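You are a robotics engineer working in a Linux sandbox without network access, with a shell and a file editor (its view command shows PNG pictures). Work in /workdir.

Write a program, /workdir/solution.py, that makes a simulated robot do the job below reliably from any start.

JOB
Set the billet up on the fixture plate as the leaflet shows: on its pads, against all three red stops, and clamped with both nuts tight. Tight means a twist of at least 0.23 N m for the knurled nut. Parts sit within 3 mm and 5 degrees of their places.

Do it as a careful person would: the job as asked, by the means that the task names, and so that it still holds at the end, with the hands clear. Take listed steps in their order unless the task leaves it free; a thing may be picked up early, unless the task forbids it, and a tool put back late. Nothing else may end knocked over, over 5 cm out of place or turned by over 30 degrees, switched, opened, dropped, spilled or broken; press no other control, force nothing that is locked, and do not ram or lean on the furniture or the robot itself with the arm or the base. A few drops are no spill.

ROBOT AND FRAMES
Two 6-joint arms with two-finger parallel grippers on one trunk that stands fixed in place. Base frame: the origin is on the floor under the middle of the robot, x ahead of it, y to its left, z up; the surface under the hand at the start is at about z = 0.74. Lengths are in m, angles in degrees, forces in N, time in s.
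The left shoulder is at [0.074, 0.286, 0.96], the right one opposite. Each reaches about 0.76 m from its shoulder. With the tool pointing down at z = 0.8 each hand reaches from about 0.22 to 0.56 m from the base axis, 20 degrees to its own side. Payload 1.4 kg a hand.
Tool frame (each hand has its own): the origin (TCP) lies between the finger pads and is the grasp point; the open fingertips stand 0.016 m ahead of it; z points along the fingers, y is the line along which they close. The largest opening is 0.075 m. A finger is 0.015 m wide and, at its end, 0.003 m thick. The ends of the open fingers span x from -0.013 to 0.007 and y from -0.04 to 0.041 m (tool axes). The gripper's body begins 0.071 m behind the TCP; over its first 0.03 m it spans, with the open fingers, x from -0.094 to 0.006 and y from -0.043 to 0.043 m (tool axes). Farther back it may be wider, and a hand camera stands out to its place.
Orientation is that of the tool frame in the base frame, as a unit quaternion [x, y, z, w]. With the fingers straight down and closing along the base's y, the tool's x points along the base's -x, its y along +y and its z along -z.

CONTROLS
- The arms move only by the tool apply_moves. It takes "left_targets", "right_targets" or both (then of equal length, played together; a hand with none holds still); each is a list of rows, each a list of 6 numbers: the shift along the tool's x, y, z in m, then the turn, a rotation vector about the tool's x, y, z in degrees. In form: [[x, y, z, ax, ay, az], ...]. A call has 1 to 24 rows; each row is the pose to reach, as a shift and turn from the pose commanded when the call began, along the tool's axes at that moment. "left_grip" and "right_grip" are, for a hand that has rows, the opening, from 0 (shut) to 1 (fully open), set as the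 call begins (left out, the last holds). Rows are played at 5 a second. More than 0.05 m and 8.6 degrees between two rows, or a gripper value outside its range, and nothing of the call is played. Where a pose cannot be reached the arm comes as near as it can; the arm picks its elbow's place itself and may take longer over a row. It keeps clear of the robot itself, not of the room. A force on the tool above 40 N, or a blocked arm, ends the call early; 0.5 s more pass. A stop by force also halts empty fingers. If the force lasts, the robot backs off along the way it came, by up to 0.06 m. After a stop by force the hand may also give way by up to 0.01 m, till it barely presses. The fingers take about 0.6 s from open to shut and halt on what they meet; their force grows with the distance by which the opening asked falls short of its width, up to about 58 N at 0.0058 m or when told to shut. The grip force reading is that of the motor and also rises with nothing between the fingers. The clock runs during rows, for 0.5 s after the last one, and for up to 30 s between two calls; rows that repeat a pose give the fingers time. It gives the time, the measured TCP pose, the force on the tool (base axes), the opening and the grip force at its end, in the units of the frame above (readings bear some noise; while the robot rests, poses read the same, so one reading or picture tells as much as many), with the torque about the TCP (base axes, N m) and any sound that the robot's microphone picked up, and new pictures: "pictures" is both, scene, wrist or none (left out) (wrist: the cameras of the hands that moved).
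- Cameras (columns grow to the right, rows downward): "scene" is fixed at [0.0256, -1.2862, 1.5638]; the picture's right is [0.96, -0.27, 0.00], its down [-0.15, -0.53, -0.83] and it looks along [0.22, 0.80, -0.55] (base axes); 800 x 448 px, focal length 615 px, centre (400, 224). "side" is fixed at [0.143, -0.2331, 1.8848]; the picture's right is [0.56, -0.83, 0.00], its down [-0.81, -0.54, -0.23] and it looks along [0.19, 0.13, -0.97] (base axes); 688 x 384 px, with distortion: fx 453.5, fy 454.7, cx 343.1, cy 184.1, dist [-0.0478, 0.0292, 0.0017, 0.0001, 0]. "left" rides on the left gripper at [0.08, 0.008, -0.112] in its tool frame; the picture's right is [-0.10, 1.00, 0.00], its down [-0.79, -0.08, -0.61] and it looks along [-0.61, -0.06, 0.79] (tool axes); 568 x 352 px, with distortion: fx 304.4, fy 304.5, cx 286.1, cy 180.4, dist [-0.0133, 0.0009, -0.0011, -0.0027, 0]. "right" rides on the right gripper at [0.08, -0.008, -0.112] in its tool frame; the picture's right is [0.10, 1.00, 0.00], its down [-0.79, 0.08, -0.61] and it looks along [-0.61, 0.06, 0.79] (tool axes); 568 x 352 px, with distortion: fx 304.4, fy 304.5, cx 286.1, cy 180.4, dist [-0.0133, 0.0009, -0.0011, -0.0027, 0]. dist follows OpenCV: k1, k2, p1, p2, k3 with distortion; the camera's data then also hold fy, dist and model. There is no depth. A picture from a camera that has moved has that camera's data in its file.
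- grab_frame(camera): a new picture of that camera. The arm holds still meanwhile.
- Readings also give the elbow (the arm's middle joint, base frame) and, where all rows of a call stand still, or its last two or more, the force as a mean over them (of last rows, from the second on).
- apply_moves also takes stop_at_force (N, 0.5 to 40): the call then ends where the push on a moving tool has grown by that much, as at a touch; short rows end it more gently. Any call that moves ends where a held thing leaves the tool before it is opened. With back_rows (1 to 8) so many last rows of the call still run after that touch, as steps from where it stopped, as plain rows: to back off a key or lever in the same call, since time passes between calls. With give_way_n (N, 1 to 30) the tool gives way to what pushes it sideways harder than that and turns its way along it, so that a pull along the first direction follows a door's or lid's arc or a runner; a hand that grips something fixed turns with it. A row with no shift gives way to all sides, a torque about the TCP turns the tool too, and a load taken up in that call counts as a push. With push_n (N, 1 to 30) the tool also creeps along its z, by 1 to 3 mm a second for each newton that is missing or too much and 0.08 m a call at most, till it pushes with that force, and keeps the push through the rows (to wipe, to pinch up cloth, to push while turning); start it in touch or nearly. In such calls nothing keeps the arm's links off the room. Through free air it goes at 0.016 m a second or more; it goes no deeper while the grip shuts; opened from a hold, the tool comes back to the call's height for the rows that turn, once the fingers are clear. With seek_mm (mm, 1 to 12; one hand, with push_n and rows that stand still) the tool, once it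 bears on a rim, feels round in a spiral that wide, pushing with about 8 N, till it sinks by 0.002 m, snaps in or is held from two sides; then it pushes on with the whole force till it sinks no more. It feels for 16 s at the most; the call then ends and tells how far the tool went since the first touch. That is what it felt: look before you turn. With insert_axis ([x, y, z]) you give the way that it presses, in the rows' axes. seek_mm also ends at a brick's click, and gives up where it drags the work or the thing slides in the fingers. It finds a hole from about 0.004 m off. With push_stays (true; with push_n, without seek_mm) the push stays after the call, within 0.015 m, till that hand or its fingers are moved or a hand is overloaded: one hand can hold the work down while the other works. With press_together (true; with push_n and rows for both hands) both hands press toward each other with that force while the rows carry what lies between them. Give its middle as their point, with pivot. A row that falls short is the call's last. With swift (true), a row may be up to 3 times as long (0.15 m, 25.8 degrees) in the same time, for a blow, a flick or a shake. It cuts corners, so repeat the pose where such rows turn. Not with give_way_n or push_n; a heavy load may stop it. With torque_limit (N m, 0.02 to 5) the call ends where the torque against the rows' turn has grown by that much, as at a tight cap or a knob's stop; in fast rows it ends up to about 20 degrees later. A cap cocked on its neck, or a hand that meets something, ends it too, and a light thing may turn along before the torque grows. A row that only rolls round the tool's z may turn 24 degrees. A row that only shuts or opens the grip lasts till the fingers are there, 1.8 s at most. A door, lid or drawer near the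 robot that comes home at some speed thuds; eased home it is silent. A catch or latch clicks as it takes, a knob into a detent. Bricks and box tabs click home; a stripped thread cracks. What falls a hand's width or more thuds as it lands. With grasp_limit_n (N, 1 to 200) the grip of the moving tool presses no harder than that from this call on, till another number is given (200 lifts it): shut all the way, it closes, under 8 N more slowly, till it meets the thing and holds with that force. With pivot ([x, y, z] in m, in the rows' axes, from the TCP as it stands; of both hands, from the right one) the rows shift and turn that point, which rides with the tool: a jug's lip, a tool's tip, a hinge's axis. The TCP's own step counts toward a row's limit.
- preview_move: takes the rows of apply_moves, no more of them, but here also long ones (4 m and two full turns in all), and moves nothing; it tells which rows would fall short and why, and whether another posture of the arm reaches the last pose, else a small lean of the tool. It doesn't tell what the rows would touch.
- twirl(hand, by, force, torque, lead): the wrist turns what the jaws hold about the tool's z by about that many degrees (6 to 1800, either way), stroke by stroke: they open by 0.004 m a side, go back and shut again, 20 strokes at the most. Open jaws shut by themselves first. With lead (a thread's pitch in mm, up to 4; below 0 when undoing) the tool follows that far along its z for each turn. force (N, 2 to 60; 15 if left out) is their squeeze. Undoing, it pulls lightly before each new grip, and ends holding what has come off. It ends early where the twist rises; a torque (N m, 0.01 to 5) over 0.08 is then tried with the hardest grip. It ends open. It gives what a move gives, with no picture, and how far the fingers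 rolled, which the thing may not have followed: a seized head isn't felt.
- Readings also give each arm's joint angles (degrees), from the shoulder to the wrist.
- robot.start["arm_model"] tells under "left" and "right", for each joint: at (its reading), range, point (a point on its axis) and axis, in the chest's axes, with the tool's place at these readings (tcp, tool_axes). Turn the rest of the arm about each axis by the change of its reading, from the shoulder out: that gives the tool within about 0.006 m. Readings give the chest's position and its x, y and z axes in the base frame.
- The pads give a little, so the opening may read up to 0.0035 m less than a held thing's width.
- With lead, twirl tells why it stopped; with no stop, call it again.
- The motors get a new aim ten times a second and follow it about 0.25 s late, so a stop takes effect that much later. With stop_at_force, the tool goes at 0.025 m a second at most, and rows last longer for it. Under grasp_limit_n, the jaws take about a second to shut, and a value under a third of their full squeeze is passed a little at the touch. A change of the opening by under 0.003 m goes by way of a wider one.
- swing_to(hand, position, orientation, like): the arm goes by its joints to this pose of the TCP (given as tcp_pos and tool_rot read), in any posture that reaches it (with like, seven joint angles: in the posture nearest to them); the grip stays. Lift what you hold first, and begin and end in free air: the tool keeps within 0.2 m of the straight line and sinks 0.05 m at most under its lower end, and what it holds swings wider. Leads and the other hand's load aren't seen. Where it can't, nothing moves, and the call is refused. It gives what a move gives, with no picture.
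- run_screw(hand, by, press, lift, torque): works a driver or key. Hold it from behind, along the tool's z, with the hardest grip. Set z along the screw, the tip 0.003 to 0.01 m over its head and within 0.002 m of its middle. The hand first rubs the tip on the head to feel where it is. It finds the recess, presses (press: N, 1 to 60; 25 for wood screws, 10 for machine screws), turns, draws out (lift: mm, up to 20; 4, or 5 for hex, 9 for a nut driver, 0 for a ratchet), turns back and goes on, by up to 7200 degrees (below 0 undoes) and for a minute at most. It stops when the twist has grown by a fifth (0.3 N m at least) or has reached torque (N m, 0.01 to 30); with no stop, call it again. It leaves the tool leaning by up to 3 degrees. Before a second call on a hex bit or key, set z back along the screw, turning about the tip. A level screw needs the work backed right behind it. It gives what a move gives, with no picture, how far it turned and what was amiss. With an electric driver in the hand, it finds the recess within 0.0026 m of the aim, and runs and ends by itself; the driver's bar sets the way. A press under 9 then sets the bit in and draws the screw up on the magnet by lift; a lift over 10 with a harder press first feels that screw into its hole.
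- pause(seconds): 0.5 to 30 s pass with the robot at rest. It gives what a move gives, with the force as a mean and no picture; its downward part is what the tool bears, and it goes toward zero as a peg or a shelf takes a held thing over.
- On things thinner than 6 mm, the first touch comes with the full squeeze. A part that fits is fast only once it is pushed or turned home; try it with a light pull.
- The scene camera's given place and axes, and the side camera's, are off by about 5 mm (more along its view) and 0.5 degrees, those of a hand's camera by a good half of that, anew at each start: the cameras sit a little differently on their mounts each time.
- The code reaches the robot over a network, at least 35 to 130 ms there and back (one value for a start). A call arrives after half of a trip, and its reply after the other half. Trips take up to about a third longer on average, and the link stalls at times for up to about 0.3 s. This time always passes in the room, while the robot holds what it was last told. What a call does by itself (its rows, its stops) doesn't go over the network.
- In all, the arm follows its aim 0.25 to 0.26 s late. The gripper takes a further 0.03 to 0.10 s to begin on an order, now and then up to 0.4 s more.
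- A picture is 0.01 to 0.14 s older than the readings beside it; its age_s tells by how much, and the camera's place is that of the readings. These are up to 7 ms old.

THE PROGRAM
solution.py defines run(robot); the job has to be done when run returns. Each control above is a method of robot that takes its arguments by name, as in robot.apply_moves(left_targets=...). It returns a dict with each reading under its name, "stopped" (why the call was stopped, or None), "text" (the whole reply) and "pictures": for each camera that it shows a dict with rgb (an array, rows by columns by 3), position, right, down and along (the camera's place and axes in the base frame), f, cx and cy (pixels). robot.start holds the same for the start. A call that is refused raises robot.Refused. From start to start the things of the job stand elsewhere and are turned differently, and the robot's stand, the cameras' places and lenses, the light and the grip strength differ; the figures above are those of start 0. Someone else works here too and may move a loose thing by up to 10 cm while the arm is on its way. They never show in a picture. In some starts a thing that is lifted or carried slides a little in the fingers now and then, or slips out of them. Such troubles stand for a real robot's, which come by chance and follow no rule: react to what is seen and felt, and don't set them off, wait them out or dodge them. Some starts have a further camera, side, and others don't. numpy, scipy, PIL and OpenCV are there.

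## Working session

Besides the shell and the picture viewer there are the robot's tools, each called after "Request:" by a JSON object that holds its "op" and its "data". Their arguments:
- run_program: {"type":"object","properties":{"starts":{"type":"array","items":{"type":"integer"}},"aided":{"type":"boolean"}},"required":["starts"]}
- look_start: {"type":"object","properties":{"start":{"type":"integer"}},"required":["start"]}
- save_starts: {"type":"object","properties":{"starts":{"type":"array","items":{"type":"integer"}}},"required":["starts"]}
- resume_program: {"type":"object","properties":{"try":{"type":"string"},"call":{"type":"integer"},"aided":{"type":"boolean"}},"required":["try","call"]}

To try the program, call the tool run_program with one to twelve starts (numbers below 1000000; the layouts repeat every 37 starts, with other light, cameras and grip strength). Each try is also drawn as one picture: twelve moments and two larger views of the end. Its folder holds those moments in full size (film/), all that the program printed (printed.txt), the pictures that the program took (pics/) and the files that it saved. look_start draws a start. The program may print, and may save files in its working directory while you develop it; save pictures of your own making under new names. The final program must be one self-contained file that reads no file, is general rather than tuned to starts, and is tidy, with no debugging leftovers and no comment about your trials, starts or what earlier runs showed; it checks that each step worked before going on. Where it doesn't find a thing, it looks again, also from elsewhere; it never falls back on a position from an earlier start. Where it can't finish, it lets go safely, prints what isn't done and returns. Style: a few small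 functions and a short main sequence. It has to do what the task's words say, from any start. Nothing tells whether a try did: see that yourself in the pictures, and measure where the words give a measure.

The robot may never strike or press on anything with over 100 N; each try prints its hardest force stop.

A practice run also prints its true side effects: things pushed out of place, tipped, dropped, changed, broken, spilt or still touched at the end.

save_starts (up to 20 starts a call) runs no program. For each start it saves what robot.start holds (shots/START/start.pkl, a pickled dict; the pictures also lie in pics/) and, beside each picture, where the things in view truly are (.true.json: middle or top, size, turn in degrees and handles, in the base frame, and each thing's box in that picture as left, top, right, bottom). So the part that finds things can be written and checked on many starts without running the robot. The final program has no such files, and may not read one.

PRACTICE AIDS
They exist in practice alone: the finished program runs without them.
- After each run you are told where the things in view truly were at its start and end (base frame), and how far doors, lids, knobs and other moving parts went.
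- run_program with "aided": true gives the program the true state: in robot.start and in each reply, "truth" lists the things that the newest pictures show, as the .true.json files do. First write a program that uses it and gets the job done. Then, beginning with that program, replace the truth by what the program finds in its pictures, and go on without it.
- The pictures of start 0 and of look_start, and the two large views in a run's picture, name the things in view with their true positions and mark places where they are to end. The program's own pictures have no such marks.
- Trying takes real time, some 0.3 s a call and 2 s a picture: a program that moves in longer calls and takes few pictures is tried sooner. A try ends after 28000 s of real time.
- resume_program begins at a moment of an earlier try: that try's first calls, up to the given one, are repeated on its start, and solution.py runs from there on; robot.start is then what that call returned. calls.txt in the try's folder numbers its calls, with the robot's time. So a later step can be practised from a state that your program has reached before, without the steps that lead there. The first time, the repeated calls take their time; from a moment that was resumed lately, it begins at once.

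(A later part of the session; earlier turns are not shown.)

```bash
cd /workdir && ls && wc -l src/*.py && cat mk.py tmp/r1.py st.sh
```

```text
an1.py
an2.py
an3.py
an4.py
an5.py
an6.py
dev.py
fit0.py
fit1.py
fit2.py
kin0.py
lay.py
lg.py
lib0.py
mk.py
pics
plate0.py
prep.py
runs
shots
solution.py
src
st.sh
start0
t1.py
tmp
   95 src/a_geom.py
  121 src/b_view.py
  209 src/c_arm.py
   67 src/d_shapes.py
   66 src/e_fit.py
   54 src/f_parts.py
  129 src/g_find.py
  194 src/h_plan.py
  111 src/i_bench.py
  136 src/j_move.py
  281 src/k_do.py
   37 src/x_basic.py
   41 src/x_dev.py
   63 src/x_exp.py
 1604 total
import sys,base64,glob
src=''.join(open(f).read() for f in sorted(glob.glob('src/[a-w]_*.py')))+open('src/x_dev.py').read()
if len(sys.argv)>2: src+='\nBLOB=%r\n'%base64.b64encode(open(sys.argv[2],'rb').read())
open('solution.py','w').write(src+'\n'+open(sys.argv[1]).read())
exec(compile(open('solution.py').read(),'solution.py','exec'),{})
def run(robot):
    robot=Spy(robot); t0=time.time()
    bench=restore(robot,BLOB) if 'BLOB' in globals() else Bench(robot)
    try:
        if not bench.of(PLATE):
            survey(bench)
            note('stock',[len(a.sightings) for a in bench.arms],*[t.kind.name[:3]+'%.2f'%t.score for t in bench.things[2:]])
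        for kind in STEPS: set_all(bench,kind)
        for nut in bench.of(NUT): tighten(bench,nut)
        for arm in bench.arms: travel(bench,arm,arm.home,Heights(bench.bodies()))
        print('done')
    except Exception as e:
        note('END',traceback.format_exc()); print(traceback.format_exc()[-300:] if not isinstance(e,Trouble) else e)
    checkpoint(bench); print(DEV['calls'],round(time.time()-t0),round(time.process_time())); dump()
# usage: st.sh RUNPREFIX : odd events per start
for d in runs/$1_*; do echo "== $d $(tail -1 $d/printed.txt | cut -c1-80)"; grep -E "TROUBLE|CALL|search|END|confirm False|insert .* \[.* .* (1[0-9]|2[0-9]|[7-9])\.[0-9]?\] \[|plan .*\]\]$" $d/notes.txt | grep -vE "torque grew|hardest at [0-9]+ N$" | cut -c1-${2:-150} | head -${3:-25}; done
```

```bash
cd /workdir && cat src/a_geom.py src/b_view.py src/c_arm.py src/d_shapes.py
```

```text
import functools
import itertools

import cv2
import numpy as np
from scipy.linalg import null_space
from scipy.optimize import least_squares
from scipy.spatial import ConvexHull
from scipy.spatial.transform import Rotation

# ---------------------------------------------------------------- geometry

UP = np.array([0.0, 0.0, 1.0])


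def turn(axis, degrees):
    """Rotation matrix about the x, y or z axis."""
    c, s = np.cos(np.radians(degrees)), np.sin(np.radians(degrees))
    i, j = {"x": (1, 2), "y": (2, 0), "z": (0, 1)}[axis]
    m = np.eye(3)
    m[i, i], m[i, j], m[j, i], m[j, j] = c, -s, s, c
    return m


def pose(position=(0, 0, 0), rotation=np.eye(3)):
    m = np.eye(4)
    m[:3, :3], m[:3, 3] = rotation, position
    return m


def twist(v):
    """Pose from a shift (m) and a rotation vector (degrees)."""
    return pose(v[:3], cv2.Rodrigues(np.radians(v[3:6]))[0])


def untwist(m):
    return np.r_[m[:3, 3], Rotation.from_matrix(m[:3, :3]).as_rotvec(degrees=True)]


def inv(m):
    return pose(-m[:3, :3].T @ m[:3, 3], m[:3, :3].T)


def apply(m, points):
    return np.asarray(points, float) @ m[:3, :3].T + m[:3, 3]


def raised(m, height):
    return pose(UP * height) @ m


def heading(v):
    return np.degrees(np.arctan2(v[1], v[0]))


def wrap(degrees):
    return (degrees + 180) % 360 - 180


def pointing(yaw, pitch=0.0, roll=0.0):
    """Tool axes: fingers down, the camera facing `yaw`, the fingertips swung ahead by `pitch`."""
    return turn("z", yaw) @ turn("x", roll) @ turn("y", 180 - pitch)


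# ---------------------------------------------------------------- arm kinematics

UPPER_ARM, FOREARM, ELBOW_BEND = 0.264, np.hypot(0.245, 0.06), np.degrees(np.arctan2(0.06, 0.245))
WRIST, HAND = 0.0736, np.array([0.044, 0.0, 0.1665])
JOINT_LOW = np.array([-140, -80, 29, -85, -85, -114])
JOINT_HIGH = np.array([140, 115, 165, 86, 85, 114])


def forward(base, q):
    """Tool pose at the joint angles q."""
    slope = np.radians([q[1], q[1] + q[2] - ELBOW_BEND, q[1] + q[2] + q[3]])
    links = np.array([UPPER_ARM, FOREARM, WRIST])
    wrist = base + turn("z", q[0]) @ [0.02 + links @ np.sin(slope), 0, links @ np.cos(slope)]
    axes = turn("z", q[0]) @ turn("y", q[1] + q[2] + q[3]) @ turn("x", q[4]) @ turn("z", q[5])
    return pose(wrist + axes @ HAND, axes)


def inverse(base, tool):
    """Joint angles for a tool pose; the elbow's angle falls under its range when out of reach."""
    wrist = tool[:3, 3] - tool[:3, :3] @ HAND - base
    swing = heading(wrist)
    axes = turn("z", -swing) @ tool[:3, :3]
    slope = np.arctan2(axes[0, 2], axes[2, 2]) % (2 * np.pi)
    out = np.hypot(*wrist[:2]) - 0.02 - WRIST * np.sin(slope)
    up = wrist[2] - WRIST * np.cos(slope)
    cosine = (out**2 + up**2 - UPPER_ARM**2 - FOREARM**2) / (2 * UPPER_ARM * FOREARM)
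    bend = np.arccos(np.clip(cosine, -1, 1))
    lift = np.degrees(np.arctan2(out, up) - np.arctan2(FOREARM * np.sin(bend), UPPER_ARM + FOREARM * np.cos(bend)))
    elbow = np.degrees(bend) + ELBOW_BEND - 1000 * max(cosine - 1, 0)
    return np.array([swing, lift, elbow, np.degrees(slope) - lift - elbow,
                     -np.degrees(np.arcsin(axes[1, 2])), heading(axes[1, 1::-1])])


# ---------------------------------------------------------------- pictures and the plate

TABLE, PLATE_TOP, PITCH = 0.74, 0.765, 0.02
PAD_HOLES = [(0.0, -0.04), (0.02, 0.04), (-0.02, 0.04)]
STOP_HOLES = [(0.04, -0.04), (0.04, 0.02), (0.0, 0.06)]
HEEL_HOLES = [(0.0, -0.12), (0.0, 0.12)]
STUDS = [(0.0, -0.08), (0.0, 0.08)]
BOLTS = list(itertools.product((-0.06, 0.06), (-0.14, 0.14)))
GRID = [(round(i * PITCH, 2), round(j * PITCH, 2)) for i in range(-3, 4) for j in range(-7, 8)]
PLUGS = np.array([p for p in GRID if p not in PAD_HOLES + STOP_HOLES + HEEL_HOLES + STUDS + BOLTS])


def blur(image, sigma):
    return cv2.GaussianBlur(image, (0, 0), sigma)


class View:
    """One undistorted picture with the pose of its camera."""

    def __init__(self, picture):
        self.lens = np.array([[picture["f"], 0, picture["cx"]], [0, picture.get("fy", picture["f"]), picture["cy"]], [0, 0, 1.0]])
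        self.rgb = cv2.undistort(np.ascontiguousarray(picture["rgb"]), self.lens, np.array(picture.get("dist", np.zeros(5)), float))
        axes = Rotation.from_matrix(np.transpose([picture["right"], picture["down"], picture["along"]]))
        self.pose = pose(picture["position"], axes.as_matrix())

    @property
    def eye(self):
        return self.pose[:3, 3]

    @functools.lru_cache(maxsize=2)
    def tones(self):
        """How light, how green and how warm each pixel is."""
        red, green, blue = cv2.split(np.log(self.rgb.astype(np.float32) + 12))
        return (red + green + blue) / 3, green - (red + blue) / 2, red - blue

    def slopes(self):
        """How light and colour change along the picture's columns and rows."""
        image = blur(self.rgb.astype(np.float32) + 12, 0.8)
        around = blur(image, 2.5)
        mixes = np.float32([[1 / 3, 1 / 3, 1 / 3], [-1.25, 2.5, -1.25], [1.5, 0, -1.5]])
        return [cv2.Sobel(image, -1, *axis, scale=1 / 8) / around @ mixes.T for axis in ((1, 0), (0, 1))]

    def project(self, points, camera=None):
        local = apply(inv(self.pose if camera is None else camera), points) @ self.lens.T
        return local[..., :2] / np.maximum(local[..., 2:], 1e-3)

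    def at_height(self, pixels, z):
        """Where the rays through these pixels meet the level z."""
        rays = np.insert(np.asarray(pixels, float), 2, 1, axis=-1) @ np.linalg.inv(self.lens).T @ self.pose[:3, :3].T
        return self.pose[:3, 3] + rays * (z - self.pose[2, 3]) / np.minimum(rays[..., 2:], -1e-3)

    def flat(self, image, frame, half, step, camera=None):
        """The image as it lies on the x-y plane of `frame`; NaN where the camera does not see it."""
        m = inv(self.pose if camera is None else camera) @ frame
        warp = self.lens @ m[:3, [1, 0, 3]] @ [[step, 0, -half[1]], [0, step, -half[0]], [0, 0, 1]]
        rows, columns = (round(2 * h / step) + 1 for h in half)
        out = cv2.warpPerspective(image, warp, (columns, rows), flags=cv2.INTER_LINEAR | cv2.WARP_INVERSE_MAP, borderValue=np.nan)
        out[warp[2, 0] * np.arange(columns) + warp[2, 1] * np.arange(rows)[:, None] + warp[2, 2] < 0.01] = np.nan
        return out


def guess_plate(view):
    """Rough pose of the plate from its pattern of plugs and rings, and how well that matched."""
    step, centre, half = 0.002, np.array([0.42, -0.05, PLATE_TOP]), np.array([0.26, 0.36])
    warm = np.nan_to_num(view.flat(view.tones()[2], pose(centre), half, step))
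    warm = np.clip(blur(warm, 1.5) - blur(warm, 5), -0.1, 0.3)
    found = []
    for yaw in range(-24, 25, 3):
        pattern = np.zeros((121, 181), np.float32)
        for points, value, radius in ((PLUGS, -0.15, 2), (PAD_HOLES + STOP_HOLES, 1, 4)):
            for x, y in np.array(points) @ turn("z", yaw)[:2, :2].T / step:
                cv2.circle(pattern, (round(y) + 90, round(x) + 60), radius, value, -1)
        match = cv2.filter2D(warm, -1, blur(pattern, 1.5) - blur(pattern, 5))
        spot = np.array(np.unravel_index(match.argmax(), match.shape)) * step - half
        found.append((match.max(), pose(centre + [*spot, 0], turn("z", yaw))))
    return max(found, key=lambda f: f[0])


def find_plugs(view, plate, camera, search):
    """The blue plugs seen within `search` of where they are expected: their places and pixels."""
    step, half = 0.0005, np.array([0.08, 0.16])
    cold = -view.flat(view.tones()[2], plate, half, step, camera)
    radius = np.hypot(*np.mgrid[-16:17, -16:17]) * step
    disc, area = np.clip((0.00475 - radius) / step, 0, 1), 1.0 * (radius < 0.008)
    rim = area * (radius > 0.005)
    hidden = cv2.filter2D(np.isnan(cold).astype(np.float32), -1, area) > 0.5
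    cold = blur(np.nan_to_num(cold), 1.5)
    match = cv2.filter2D(cold, -1, disc / disc.sum() - rim / rim.sum())
    mean, square = (cv2.filter2D(c, -1, area / area.sum()) for c in (cold, cold**2))
    clean = ~hidden & (match > 0.03) & (match**2 > 2.5 * (square - mean**2))
    n, places, seen = round(search / step), [], []
    for plug in PLUGS:
        i, j = np.round((plug + half) / step).astype(int)
        window = match[i - n:i + n + 1, j - n:j + n + 1]
        a, b = np.unravel_index(window.argmax(), window.shape)
        if 0 < a < 2 * n and 0 < b < 2 * n and clean[i + a - n, j + b - n]:
            peak = [(s[0] - s[2]) / (2 * (s[0] - 2 * s[1] + s[2]) - 1e-9) for s in (window[a - 1:a + 2, b], window[a, b - 1:b + 2])]
            places.append([*plug, 0])
            seen.append([*(plug + (np.array([a, b]) - n + peak) * step), 0])
    places, seen = (apply(plate, np.reshape(p, (-1, 3))) for p in (places, seen))
    return places, view.project(seen, camera)


def sight_plate(view, plate, searches=(0.006, 0.003), doubt=(0.003, 0.5)):
    """The camera's pose as the plate's plugs tell it, and their number; (None, 0) with too few."""
    pivot = pose([0, 0, 0.14])
    camera = lambda v: view.pose @ pivot @ twist(v) @ inv(pivot)
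    change, scale = np.zeros(6), np.repeat(doubt, 3)
    for search in searches:
        places, pixels = find_plugs(view, plate, camera(change), search)
        if len(places) < 6:
            return None, 0
        for noise in (1.5, 0.3):
            fit = least_squares(lambda v: np.r_[(view.project(places, camera(v)) - pixels).ravel() / noise, v / scale],
                                change, loss="cauchy", x_scale=scale, ftol=1e-4)
            change = fit.x
    good = np.sum(np.hypot(*fit.fun[:-6].reshape(-1, 2).T) < 2.5)
    return (camera(change), good) if good >= max(6, 0.7 * len(places)) else (None, 0)


# ---------------------------------------------------------------- one arm

FULL_OPENING = 0.075
BACKLASH = np.array([0.13, 0.02, 0.01, 0.02, 0.06, 0.07])
# An arm's model: the joints' offsets (6) and sag (4), the camera's shift and turn (6), the base's shift and tilt (5).
MODEL_GUESS = np.r_[0, 0.7, 0, 0, 0, 0, 0.37, 0.05, 1.0, -0.6, np.zeros(6), 0, 0, 0, 0, -1.1]
MODEL_DOUBT = np.r_[[0.6] * 3, [3.0] * 3, 0.1, [0.2] * 3, [0.004] * 3, [0.4] * 3, [0.006] * 3, 0.2, 0.4]
FINGERTIPS = np.array([[0.0057, -0.0387, 0.0153], [0.0057, 0.0387, 0.0153]])


class Trouble(Exception):
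    """A step did not work."""


def joint_errors(q, model):
    """How far the joints truly stand from their readings: fixed offsets, and sag under the arm's weight."""
    loads = np.sin(np.radians([q[1], q[1] + q[2] - ELBOW_BEND, q[1] + q[2] + q[3], q[4]]))
    return model[:6] + np.r_[0, model[6:10] * loads, 0]


class Arm:
    """An arm with its hand and camera. Poses are true ones: `model` leads from the readings to them."""

    def __init__(self, robot, side):
        self.robot, self.side = robot, side
        self.base = np.array([0.06, 0.3 if side == "left" else -0.3, 0.96])
        self.adopt(MODEL_GUESS)
        self.sightings, self.tips = [], None
        self.q, self.lag, self.bias = np.zeros(6), np.zeros(6), np.zeros(6)
        self.note(robot.start)
        self.aim, self.home = self.read, self.polar(-35, 0.25, 1.0, 10)
        self.parked, self.astray = False, True
        self.mount = inv(self.read) @ View(robot.start["pictures"][side]).pose

    def adopt(self, model):
        self.model, self.unfoot = model, inv(self.footing(model))

    def note(self, reply):
        self.reply = reply
        self.read = pose(self.reading("tcp_pos"), Rotation.from_quat(self.reading("tool_rot")).as_matrix())
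        q = inverse(self.base, self.read)
        self.q, self.lag = q, np.clip(self.lag + q - self.q, -BACKLASH, BACKLASH)
        return reply

    def reading(self, name):
        return self.reply[f"{self.side}_{name}"]

    def polar(self, inward, radius, height, pitch):
        """A pose of the tool at this angle toward the robot's middle and this distance from the arm's base."""
        yaw = -inward * np.sign(self.base[1])
        return pose(self.base * [1, 1, 0] + turn("z", yaw) @ [radius, 0, height], pointing(yaw, pitch))

    def footing(self, model):
        return pose(self.base) @ twist(np.r_[model[16:], 0]) @ pose(-self.base)

    def tool_at(self, q, model):
        return self.footing(model) @ forward(self.base, q + joint_errors(q, model))

    def mount_of(self, model):
        return pose(model[10:13]) @ self.mount @ twist(np.r_[0, 0, 0, model[13:16]])

    @property
    def tool(self):
        return self.tool_at(self.q - self.lag, self.model)

    def joints(self, tool):
        """The readings at which the tool is at this pose."""
        q = inverse(self.base, self.unfoot @ tool)
        return q - joint_errors(q - joint_errors(q, self.model), self.model)

    def room(self, tool):
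        """Degrees by which the tightest joint is within its range at this pose."""
        q = self.joints(tool)
        return min(np.min(q - JOINT_LOW), np.min(JOINT_HIGH - q))

    def play(self, path, opening=None, **options):
        """Runs through these joint angles in one call; tells whether it got to the end."""
        aims = [forward(self.base, q + self.bias) for q in path]
        options[f"{self.side}_targets"] = [untwist(inv(self.aim) @ aim).tolist() for aim in aims]
        if opening is not None:
            options[f"{self.side}_grip"] = min(opening / FULL_OPENING, 1.0)
        reply = self.note(self.robot.apply_moves(**options))
        arrived = not reply["stopped"] and "out of reach" not in reply["text"]
        self.aim, self.astray = (aims[-1], self.astray) if arrived else (self.read, True)
        return arrived

    def regain_aim(self):
        """After a stop the commanded pose is known only roughly: this sets it anew, in free air."""
        if self.astray:
            reply = self.note(self.robot.swing_to(hand=self.side, position=self.aim[:3, 3].tolist(), like=self.reading("joint angles"),
                                                  orientation=Rotation.from_matrix(self.aim[:3, :3]).as_quat().tolist()))
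            self.astray = bool(reply["stopped"])
        return not self.astray

    @property
    def goal(self):
        """The joint angles that were last asked for."""
        return inverse(self.base, self.aim) - self.bias

    @property
    def target(self):
        return self.tool_at(self.goal, self.model)

    def glide(self, tools, step=0.035, **options):
        """Passes through these poses at an even pace of `step` a row."""
        path = np.array([self.goal] + [self.joints(tool) for tool in tools])
        tools = [forward(self.base, q) for q in path]
        moves = np.array([untwist(inv(a) @ b) for a, b in zip(tools, tools[1:])])
        way = np.r_[0, np.cumsum(np.maximum(np.linalg.norm(moves[:, :3], axis=1) / step, np.linalg.norm(moves[:, 3:], axis=1) / 6))]
        marks = np.linspace(0, way[-1], int(way[-1]) + 2)[1:]
        rows = np.transpose([np.interp(marks, way, joint) for joint in path.T])
        return all(self.play(rows[i:i + 24], **options) for i in range(0, len(rows), 24))

    def within_reach(self, tool):
        """The same place, with the fingers swung outward as far as the joints' ranges demand."""
        outward = turn("z", heading(tool[:3, 3] - self.base))
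        for lean in range(0, 60):
            leaning = pose(tool[:3, 3], outward @ turn("y", -lean) @ outward.T @ tool[:3, :3])
            if self.room(leaning) > 0:
                return leaning
        return tool

    def line(self, tool, step=0.01, **options):
        """Moves the tool straight to a pose."""
        start = self.target
        way = untwist(inv(start) @ tool)
        return self.glide([self.within_reach(start @ twist(way * k)) for k in np.linspace(0, 1, 7)[1:]], step, **options)

    def arc(self, start, end):
        """The poses between two others as the joints turn evenly, never under the lower of the two."""
        first, last, floor = self.joints(start), self.joints(end), min(start[2, 3], end[2, 3])
        tools = [self.tool_at(q, self.model) for q in np.linspace(first, last, int(np.abs(last - first).max() / 4) + 2)]
        return [self.within_reach(raised(tool, max(floor - tool[2, 3], 0))) for tool in tools[1:]]

    def swing(self, tool):
        return self.glide(self.arc(self.target, self.within_reach(tool)))

    def settle(self, tool, tolerance=0.0008, tries=6):
        """Lowers the tool to a pose, anew and with a better aim until the soft joints have come there."""
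        for attempt in range(tries):
            if attempt:
                self.bias = np.clip(self.bias + 0.7 * (self.joints(tool) - self.q + self.lag), -2, 2)
            self.glide([self.within_reach(raised(tool, 0.009)), tool], 0.0025)
            log(settle=attempt, side=self.side, bias=self.bias, miss=(self.tool - tool)[:3, 3], tol=tolerance)
            if np.linalg.norm((self.tool - tool)[:3, 3] * [1, 1, 0.6]) < tolerance:
                return

    def grip(self, opening, **options):
        self.play([self.goal] * 3, opening, **options)

    def holds(self, width):
        return -0.0045 < self.reading("opening") - width < 0.002 + width / 12 and self.reading("grip_force") > 5

    def look(self):
        self.play([self.goal], pictures="wrist")
        view = View(self.reply["pictures"][self.side])
        view.arm, view.q, view.opening = self, self.q - self.lag, self.reading("opening")
        return self.locate(view)

    def locate(self, view):
        view.tool = self.tool_at(view.q, self.model)
        view.pose = view.tool @ self.mount_of(self.model)
        return view

    def sight(self, view, plate, searches, doubt):
        """Keeps the view for calibrating if it shows the plate well."""
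        camera, plugs = sight_plate(view, plate, searches, doubt)
        if plugs >= 20:
            self.sightings.append((view, inv(plate) @ camera))


# ---------------------------------------------------------------- calibration on the plate

def find_fingertips(views, mount):
    """Pixels of the two open fingertips: all else differs from view to view."""
    image = np.percentile([view.rgb.mean(axis=2) for view in views], 70, axis=0).astype(np.float32)
    tips = []
    for tip in FINGERTIPS:
        end, root = views[0].project([tip, tip + [0, 0.003 * np.sign(tip[1]), -0.036]], mount)
        corner = np.round(end).astype(int) - 24
        window = cv2.resize(image[corner[1]:corner[1] + 48, corner[0]:corner[0] + 48], None, fx=4, fy=4, interpolation=cv2.INTER_CUBIC)
        dark = (np.argwhere(window < np.mean(np.percentile(window, [5, 70])))[:, ::-1] + 0.5) / 4 - 0.5 + corner
        reach = dark @ (end - root) / np.linalg.norm(end - root)
        tips.append(dark[reach > reach.max() - 2].mean(axis=0))
    return np.array(tips)


def calibrate(arms, plate):
    """Fits both arms' models and the plate's pose to the sightings; gives that pose."""
    pivot, noise = pose([0, 0, 0.14]), np.repeat([0.0008, 0.15], 3)
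    plate_at = lambda x: pose([x[0], x[1], PLATE_TOP], turn("z", x[2]))

    def misfit(x):
        parts = []
        for arm, model in zip(arms, x[3:].reshape(2, -1)):
            mount = arm.mount_of(model)
            parts += [untwist(inv(plate_at(x) @ seen @ pivot) @ arm.tool_at(view.q, model) @ mount @ pivot) / noise
                      for view, seen in arm.sightings]
            parts += [(arm.sightings[0][0].project(FINGERTIPS, mount) - arm.tips).ravel() / 0.7, (model - MODEL_GUESS) / MODEL_DOUBT]
        return np.concatenate(parts)

    x = np.r_[plate[:2, 3], heading(plate[:, 0]), MODEL_GUESS, MODEL_GUESS]
    for scale in (20, 2):
        x = least_squares(misfit, x, x_scale=np.r_[0.01, 0.01, 2, MODEL_DOUBT, MODEL_DOUBT], loss="soft_l1", f_scale=scale, ftol=1e-3).x
    for arm, model in zip(arms, x[3:].reshape(2, -1)):
        arm.adopt(model)
    return plate_at(x)


# ---------------------------------------------------------------- shapes

class Solid:
    """A convex body (corners in mm): its bounding planes, and points along its edges with the faces that meet there."""

    def __init__(self, corners):
        hull = ConvexHull(np.array(corners) / 1000)
        self.corners, self.planes = hull.points[hull.vertices], np.unique(hull.equations.round(6), axis=0)
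        edges = []
        for i, j in zip(np.repeat(np.arange(hull.nsimplex), 3), hull.neighbors.ravel()):
            normals = hull.equations[[i, j], :3]
            if i < j and normals[0] @ normals[1] < 0.9999:
                a, b = hull.points[np.intersect1d(hull.simplices[i], hull.simplices[j])]
                n = max(round(np.linalg.norm(b - a) / 0.003), 1)
                edges += [[a + (b - a) * (k + 0.5) / n, (b - a) / n, *normals] for k in range(n)]
        self.edges, self.faces = np.array(edges), hull.points[hull.simplices]

    def skin(self, pitch):
        """Points all over the surface."""
        points = []
        for face in self.faces:
            n = int(np.linalg.norm(face - np.roll(face, 1, axis=0), axis=1).max() / pitch) + 1
            points += [np.array([i, j, n - i - j]) / n @ face for i in range(n + 1) for j in range(n + 1 - i)]
        return np.array(points)[np.unique(np.round(np.array(points) * 2 / pitch), axis=0, return_index=True)[1]]

    def distance(self, points):
        """About how far the points lie outside the body."""
        return np.max(points @ self.planes[:, :3].T + self.planes[:, 3], axis=-1)

    def hides(self, points, eye, margin):
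        """Which points the body, grown by the margin, hides from the eye."""
        depth, rate = points @ self.planes[:, :3].T + self.planes[:, 3] - margin, (eye - points) @ self.planes[:, :3].T + 1e-12
        crossing = -depth / rate
        return np.where(rate < 0, crossing, 0).max(axis=1, initial=0) < np.where(rate > 0, crossing, 1).min(axis=1)


def rod(diameter, low, high, stretch=0, x=0, y=0):
    """An upright cylinder at x, y, or a slot if stretched along x."""
    ring = [(np.cos(a), np.sin(a)) for a in np.radians(np.arange(7.5, 360, 15))]
    return Solid([(x + (diameter * c + stretch * np.sign(c)) / 2, y + diameter * s / 2, z) for c, s in ring for z in (low, high)])


def block(xs, ys, zs):
    return Solid(list(itertools.product(xs, ys, zs)))


FINGER_SIDE = [(6.5, 16, 3), (-4.5, 14, 3), (-21.5, -8, 7), (7, -12, 7.5)], [(-21.5, -8, 7), (7, -12, 7.5), (-47.5, -46, 22), (-70, -62, 25), (9, -62, 25)]
FINGERS = {side: [Solid([(x, side * y, z) for x, z, thick in part for y in (0, thick)]) for part in FINGER_SIDE] for side in (-1, 1)}
PALM = [block((-94, 10), (-50, 50), (-165, -68)), block((-70, 9), (-62, 62), (-85, -60))]
CAMERA = block((58, 100), (-24, 24), (-140, -98))


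def hand_solids(opening):
    """The hand's bodies, each with its shift in the tool frame."""
    return [(solid, np.array([0, side * opening / 2, 0])) for side in FINGERS for solid in FINGERS[side]] + [(solid, np.zeros(3)) for solid in PALM]


@functools.lru_cache(maxsize=48)
def hand_mask(view):
    """0 where the hand covers the picture, else 1."""
    mask = np.ones(view.rgb.shape[:2], np.uint8)
    for solid, shift in hand_solids(view.opening):
        corners = np.maximum(solid.corners + shift, [-1, -1, -0.1])
        cv2.fillConvexPoly(mask, cv2.convexHull(view.project(apply(view.tool, corners)).astype(np.int32)), 0)
    return cv2.erode(mask, np.ones((9, 9), np.uint8))
```

```bash
cd /workdir && cat src/e_fit.py src/f_parts.py src/g_find.py
```

```text
# ---------------------------------------------------------------- fitting a shape to the edges in pictures

def outline(shape, place, view, blockers):
    """Points on the edges that the view shows of the shape, and each one's extent in the picture."""
    points, along, *normals = np.concatenate([solid.edges for solid in shape]).transpose(1, 0, 2)
    eye = apply(inv(place), view.eye)
    first, second = (np.sum(normal * (eye - points), axis=1) > 0 for normal in normals)
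    keep = (first != second) | (first & (np.sum(normals[0] * normals[1], axis=1) < 0.96))
    points, along = apply(place, points[keep]), along[keep] @ place[:3, :3].T
    pixels = view.project(points)
    keep = np.all((pixels > 6) & (pixels < np.array(view.rgb.shape[1::-1]) - 6), axis=1)
    hand = [(solid, view.tool @ pose(shift), 0.0006) for solid, shift in hand_solids(view.opening)]
    for solid, where, margin in [(solid, place, -0.0003) for solid in shape] + [(*b, -0.0003) for b in blockers] + hand:
        keep &= ~solid.hides(apply(inv(where), points), apply(inv(where), view.eye), margin)
    return points[keep], (view.project(points + along) - pixels)[keep]


def edge_evidence(view, points, extents):
    """For each set of points, how clearly an edge runs through them in the given directions."""
    pixels = view.project(points).astype(np.float32)
    dx, dy = (cv2.remap(slope, pixels, None, cv2.INTER_LINEAR) for slope in view.slopes())
    lengths = np.linalg.norm(extents, axis=1)
    tx, ty = (extents / lengths[:, None]).astype(np.float32).T[..., None]
    across, along = (np.sqrt(np.einsum("ijk,ijk->ij", v, v)) for v in (dx * ty - dy * tx, dx * tx + dy * ty))
    return np.log((across + 0.015) / (0.7 * along + 0.02)) @ lengths / lengths.sum()


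def fit(shape, place, view, pivot, shifts, turns=(), blockers=()):
    """The shift and the turn about `pivot`, within those given, that best fit the edges; and how clear these are."""
    points, extents = outline(shape, place, view, blockers)
    freedoms, best = np.array([np.r_[s, 0, 0, 0] for s in shifts] + [np.r_[0, 0, 0, t] for t in turns]), 0
    if np.linalg.norm(extents, axis=1).sum() < 20:
        return np.zeros(6), 0.0
    random = np.random.default_rng(0)
    for reach in (1, 0.3, 0.15, 0.08, 0.04, 0.02):
        trials = np.clip(best + reach * random.uniform(-1, 1, (100 * len(freedoms) ** 2 if reach == 1 else 60, len(freedoms))), -1, 1)
        trials[0] = best
        moves = trials @ freedoms
        turned = (points - pivot) @ Rotation.from_rotvec(-moves[:, 3:], degrees=True).as_matrix()
        scores = edge_evidence(view, turned + pivot + moves[:, None, :3], extents)
        k = np.argmax(scores - 0.03 * np.sum(trials**2, axis=1))
        best = trials[k]
    return moves[k], scores[k]


def moved(place, pivot, move):
    return pose(pivot) @ twist(move) @ pose(-pivot) @ place


def measure(kind, place, views, reach, slack=(0.02, 0.02, 0.002), blockers=()):
    """Fits a part in each view. Gives the place where the lines of sight meet, and each view's score for clear edges there."""
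    middle = apply(place, [0, 0, kind.height / 2])
    turns = [] if kind.round and abs(place[2, 2]) > 0.7 else [UP * reach * (1500 if kind.round else 700)]
    planes = np.array([null_space([middle - view.eye]).T for view in views])
    moves, scores = map(np.array, zip(*(fit(kind.shape, place, view, middle, reach * plane, turns, blockers) for view, plane in zip(views, planes))))
    across, misses = planes.transpose(0, 2, 1) @ planes, 0
    errors = np.array([0.05 * np.sum((view.eye - middle) ** 2) for view in views])
    for _ in range(6):
        weights = np.maximum(scores, 0.01) ** 2 / (errors**2 + misses**2)
        firmness = np.diag(np.power(slack, -2)) + np.tensordot(weights, across, 1)
        shift = np.linalg.solve(firmness, np.einsum("i,ijk,ik->j", weights, across, moves[:, :3]))
        misses = np.linalg.norm(np.einsum("ijk,ik->ij", across, moves[:, :3] - shift), axis=1)
    spin = np.average(moves[:, 3:], axis=0, weights=weights)
    return moved(place, middle, np.r_[shift, spin]), scores * np.exp(-(misses / (0.003 + errors)) ** 2)


# ---------------------------------------------------------------- the parts and their seats

class Kind:
    """A kind of part; its frame is at the middle of its underside. Sizes are given in mm.

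    width: between the fingers; low: height of the fingertips on it; along: where on its x it may be gripped;
    entry: how far over its seat it first has to fit; drop: how far over its seat it is let go;
    seats: x, y, z and turn on the plate; spins: the turns that leave it the same; tilts: those at which it can rest.
    """

    def __init__(self, name, shape, width=0, low=0, entry=0, seats=(), spins=range(0, 360, 15), tilts=(0,), along=(0,), drop=0):
        self.name, self.shape, self.spins, self.tilts, self.along = name, shape, spins, tilts, along
        self.width, self.low, self.entry, self.drop = np.array([width, low, entry, drop]) / 1000
        self.seats = [pose([x, y, z / 1000], turn("z", yaw)) for x, y, z, yaw in seats]
        self.corners = np.concatenate([solid.corners for solid in shape])
        self.skin = np.concatenate([solid.skin(0.008) for solid in shape]) if width else None
        self.height, self.round = self.corners[:, 2].max(), len(spins) > 2

    def laid(self, spot, tilt):
        """The part's place when it rests at this tilt with its main body over the spot."""
        axes = turn("y", tilt)
        return spot @ pose([-axes[0, 2] * self.shape[0].corners[:, 2].mean(), 0, -np.min(self.corners @ axes[2])], axes)

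    def like(self, place, other):
        """The same place, with the part turned about its own axis to match another place as far as it is symmetric."""
        spin = inv(place) @ other
        spin = heading([spin[0, 0] + spin[1, 1], spin[1, 0] - spin[0, 1]])
        return place @ pose(rotation=turn("z", spin if self.round else min(self.spins, key=lambda s: abs(wrap(s - spin)))))


def peg(name, width, height, low, holes):
    return Kind(name, [rod(width, 13, height), rod(8, 0, 13)], width, low, 13, [(*hole, -13, 0) for hole in holes], tilts=(0, 90, 180))


STRAP_SIDE = [(-47, 0), (47, 0), (47, 4.5), (32.5, 12), (-47, 12)]
PAD = peg("pad", 16, 27, 17, PAD_HOLES)
STOP = peg("stop", 16, 45, 28, STOP_HOLES)
PILLAR = peg("heel pillar", 20, 57, 39, HEEL_HOLES)
BILLET = Kind("billet", [block((-52, 52), (-28, 28), (0, 30))], 56, 14, 18, [(0.004, 0, 14, 90)], (0, 180), along=(0, -35, 35))
STRAP = Kind("strap", [Solid([(x, y, z) for x, z in STRAP_SIDE for y in (-13, 13)]), rod(9, 12, 12.1, 4, 5.5)], 26, 2.5, 26,
             [(0, -0.0855, 44, 90), (0, 0.0855, 44, -90)], (0,), along=(-3, -28, 22))
WASHER = Kind("washer", [rod(23, 0, 5), rod(9.5, 5, 5.1)], 23, -2, 14, [(*stud, 56, 0) for stud in STUDS], drop=4)
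NUT = Kind("nut", [rod(29.5, 10, 20), rod(16, 0, 10), rod(8.5, 20, 20.1)], 29.5, 8, 9, [(*stud, 61, 0) for stud in STUDS], tilts=(0, 56, 90, 180))
PEGS = PAD, STOP, PILLAR
STEPS = PAD, STOP, BILLET, PILLAR, STRAP, WASHER, NUT

RACK = Kind("rack", [block((-70, 70), (-70, 70), (0, 20))], 140, 0, 0, [(0, 0, 7, 0)], (0, 180))
STAND = Kind("washer stand", [block((-50, 50), (-22, 22), (0, 6))], 44, 0, 0, [(0, 0, 18, 0)], (0, 180))
PLATE = Kind("plate", [block((-75, 75), (-150, 150), (-25, 0))]
             + [rod(size, 0, top, y=1000 * y) for _, y in STUDS for size, top in ((15, 7), (8, 70))])
LEAFLET = Kind("leaflet", [block((15 * k - 4, 200), (-215, 215), (0, 26 * k + 20)) for k in range(11)])
TRUNK = Kind("trunk", [block((-100, 168), (-500, 500), (600, 853))] + [rod(100, 800, 1100, x=60, y=y) for y in (-300, 300)])


# ---------------------------------------------------------------- finding the parts

class Thing:
    def __init__(self, kind, place, score=0.0):
        self.kind, self.place, self.score, self.seated = kind, place, score, False

    @property
    def centre(self):
        return apply(self.place, [0, 0, self.kind.height / 2])

    def covers(self, point, margin=0.0):
        """Whether the thing lies at, over or under this point."""
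        column = apply(inv(self.place), [[*point[:2], z] for z in np.arange(TABLE, TABLE + 0.12, 0.003)])
        return any(solid.distance(column).min() < margin for solid in self.kind.shape)


def ramp(value, zero, one):
    return np.clip((value - zero) / (one - zero), 0, 1)


def table_colour(views):
    """Light, green and warmth of the table top as one camera shows it."""
    pixels = np.concatenate([np.dstack(v.tones())[10:120:8, 100:460:8].reshape(-1, 3) for v in views])
    return np.median(pixels[pixels[:, 1] > np.percentile(pixels[:, 1], 70) - 0.03], axis=0)


@functools.lru_cache(maxsize=48)
def colour_maps(view):
    """How far each pixel has each of the parts' colours; NaN on the hand."""
    light, green, warm = (blur(c, 0.8) - t for c, t in zip(view.tones(), view.arm.table))
    grey = ramp(green, -0.03, -0.09) * ramp(np.abs(warm + 0.02), 0.22, 0.14)
    maps = {"yellow": ramp(warm, 0.3, 0.55) * ramp(green, -0.15, -0.05), "red": ramp(green, -0.2, -0.35) * ramp(warm, 0.3, 0.6),
            "wood": ramp(np.abs(warm - 0.27), 0.17, 0.1) * ramp(np.abs(green + 0.05), 0.1, 0.06),
            "dark": grey * ramp(light, -0.1, -0.4), "grey": grey, "pale": ramp(green, -0.03, -0.07)}
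    return {name: np.where(hand_mask(view) > 0, image, np.nan).astype(np.float16) for name, image in maps.items()}


def mosaic(views, colour, centre, half, step):
    """A map of one colour on the level of `centre`, mostly from the views that are nearest."""
    total = weights = 0
    x, y = (np.linspace(c - h, c + h, round(2 * h / step) + 1, dtype=np.float32) for c, h in zip(centre, half))
    for view in views:
        image, eye = view.flat(np.float32(colour_maps(view)[colour]), pose(centre), half, step), np.float32(view.eye)
        weight = np.isfinite(image) / ((x[:, None] - eye[0]) ** 2 + (y - eye[1]) ** 2 + 0.06) ** 4
        total, weights = total + weight * np.nan_to_num(image), weights + weight
    return total / (weights + 1)


def patches(views, colour, size, centre, half, count, least=0.2):
    """The best matches for a level patch of that colour and size, with their strength."""
    step, band = 0.002, 0.004 + min(size) / 6
    image, n = mosaic(views, colour, centre, half, step), round((np.hypot(*size) / 2 + band) / step)
    grid, yaws, matches = np.dstack(np.mgrid[-n:n + 1, -n:n + 1]) * step, range(0, 180, 6) if max(size) > 0.03 else [0], []
    for yaw in yaws:
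        beyond = np.max(np.abs(grid @ turn("z", yaw)[:2, :2]) - np.divide(size, 2), axis=2) if len(yaws) > 1 else np.linalg.norm(grid, axis=2) - size[0] / 2
        inside, around = beyond < 0, (beyond > step / 2) & (beyond < band + step / 2)
        matches.append(cv2.filter2D(image, -1, inside / inside.sum() - around / around.sum()))
    best, found = np.max(matches, axis=0), []
    while len(found) < count and best.max() > least:
        i, j = np.unravel_index(best.argmax(), best.shape)
        yaw = yaws[np.argmax([match[i, j] for match in matches])]
        found.append((best.max(), pose(centre + [i * step - half[0], j * step - half[1], 0], turn("z", yaw))))
        cv2.circle(best, (int(j), int(i)), round((0.5 * size[0] + 0.4 * size[1]) / step), 0, -1)
    return found


def best_views(views, kind, place, count=4):
    """The nearest views that show the thing clear of the hand."""
    corners, good = apply(place, kind.corners), []
    for view in sorted(views, key=lambda v: np.linalg.norm(v.eye - place[:3, 3])):
        pixels = view.project(corners).astype(np.float32)[None]
        if len(good) < count and cv2.remap(hand_mask(view), pixels, None, cv2.INTER_NEAREST).mean() > (0.7 if kind.round else 0.5):
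            good.append(view)
    return good


def silhouettes(views, kind, resting, centre, half, count):
    """The best matches for the edges of a part that rests in this pose, shifted about; with their strength."""
    step, n, found = 0.002, 15, []
    grid = np.dstack([*np.mgrid[-n:n, -n:n] * step, np.zeros((2 * n, 2 * n))]).reshape(-1, 1, 3)
    for x, y in itertools.product(*(np.arange(c - h + n * step, c + h, 2 * n * step) for c, h in zip(centre, half))):
        place = pose([x, y, 0]) @ resting
        outlines = [(view, *outline(kind.shape, place, view, ())) for view in best_views(views, kind, place)]
        maps = [edge_evidence(view, points + grid, extents).reshape(2 * n, -1) for view, points, extents in outlines if len(points) > 10]
        if len(maps) > 1:
            match = np.mean([cv2.dilate(image, np.ones((3, 3))) for image in maps], axis=0).ravel()
            found.append((match.max(), pose(grid[match.argmax(), 0] + [x, y, 0], turn("z", heading(resting[:, 1]) - 90))))
    return sorted(found, key=lambda f: -f[0])[:count]


def best_posture(kind, spot, lying, views, blockers):
    """Of the ways in which a part may rest at this spot, the one with the most edges in the views, and its score."""
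    def tried(place, seeing):
        place, scores = measure(kind, place, seeing, 0.007, blockers=blockers)
        return (scores - 0.6) @ [np.linalg.norm(outline(kind.shape, place, view, blockers)[1], axis=1).sum() for view in seeing], place, scores.mean()

    yaws = (range(0, 360, 24) if kind in (PAD, NUT) else (0, 180)) if lying or kind is STRAP else (0,)
    places = [kind.laid(spot @ pose(rotation=turn("z", yaw)), tilt) for tilt in kind.tilts if (tilt % 180 > 0) == lying for yaw in yaws]
    if len(places) > 4:
        places = sorted(places, key=lambda place: -tried(place, views[:1])[0])[:4]
    return max((tried(place, views) for place in places), key=lambda t: t[0])[1:]


SIGNS = {  # for each way of resting: lying or not, and the colour, size and height of the patch that it shows
    RACK: [(False, "wood", (0.14, 0.14), 0.02)],
    STAND: [(False, "wood", (0.1, 0.044), 0.006)],
    BILLET: [(False, "grey", (0.104, 0.056), 0.03)],
    STRAP: [(False, "dark", (0.094, 0.026), 0.009)],
    NUT: [(False, "yellow", (0.03, 0.03), 0.017), (True, "yellow", (0.026, 0.026), 0.014)],
    STOP: [(False, "red", (0.016, 0.016), 0.038), (True, "red", (0.032, 0.016), 0.008)],
    PAD: [(False, "yellow", (0.016, 0.016), 0.022), (True, "yellow", (0.016, 0.016), 0.008)],
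    WASHER: [(False, "grey", (0.024, 0.024), 0.005)],
    PILLAR: [(False, "grey", (0.02, 0.02), 0.057), (True, "grey", (0.044, 0.016), 0.016)],
}


def find_leaflet(views, plate):
    """The leaflet's place, from its pale lower edge beyond the plate."""
    step, half, centre = 0.004, np.array([0.3, 0.45]), np.r_[plate[:2, 3] + [0.3, 0], TABLE]
    image, grid, found = mosaic(views, "pale", centre, half, step), np.dstack(np.mgrid[-60:61, -60:61]) * step, []
    for yaw in range(-30, 31, 2):
        x, y = (grid @ turn("z", yaw)[:2, :2]).transpose(2, 0, 1)
        inside, around = (x > 0) & (x < 0.03) & (abs(y) < 0.21), (abs(x) < 0.03) & (abs(y) < 0.235)
        match = cv2.filter2D(image, -1, (2.0 * inside - around) / inside.sum())[35:115]
        i, j = np.unravel_index(match.argmax(), match.shape)
        found.append((match.max(), pose(centre + [(i + 35) * step - half[0], j * step - half[1], 0], turn("z", yaw))))
    return Thing(LEAFLET, *max(found, key=lambda f: f[0])[::-1])
```

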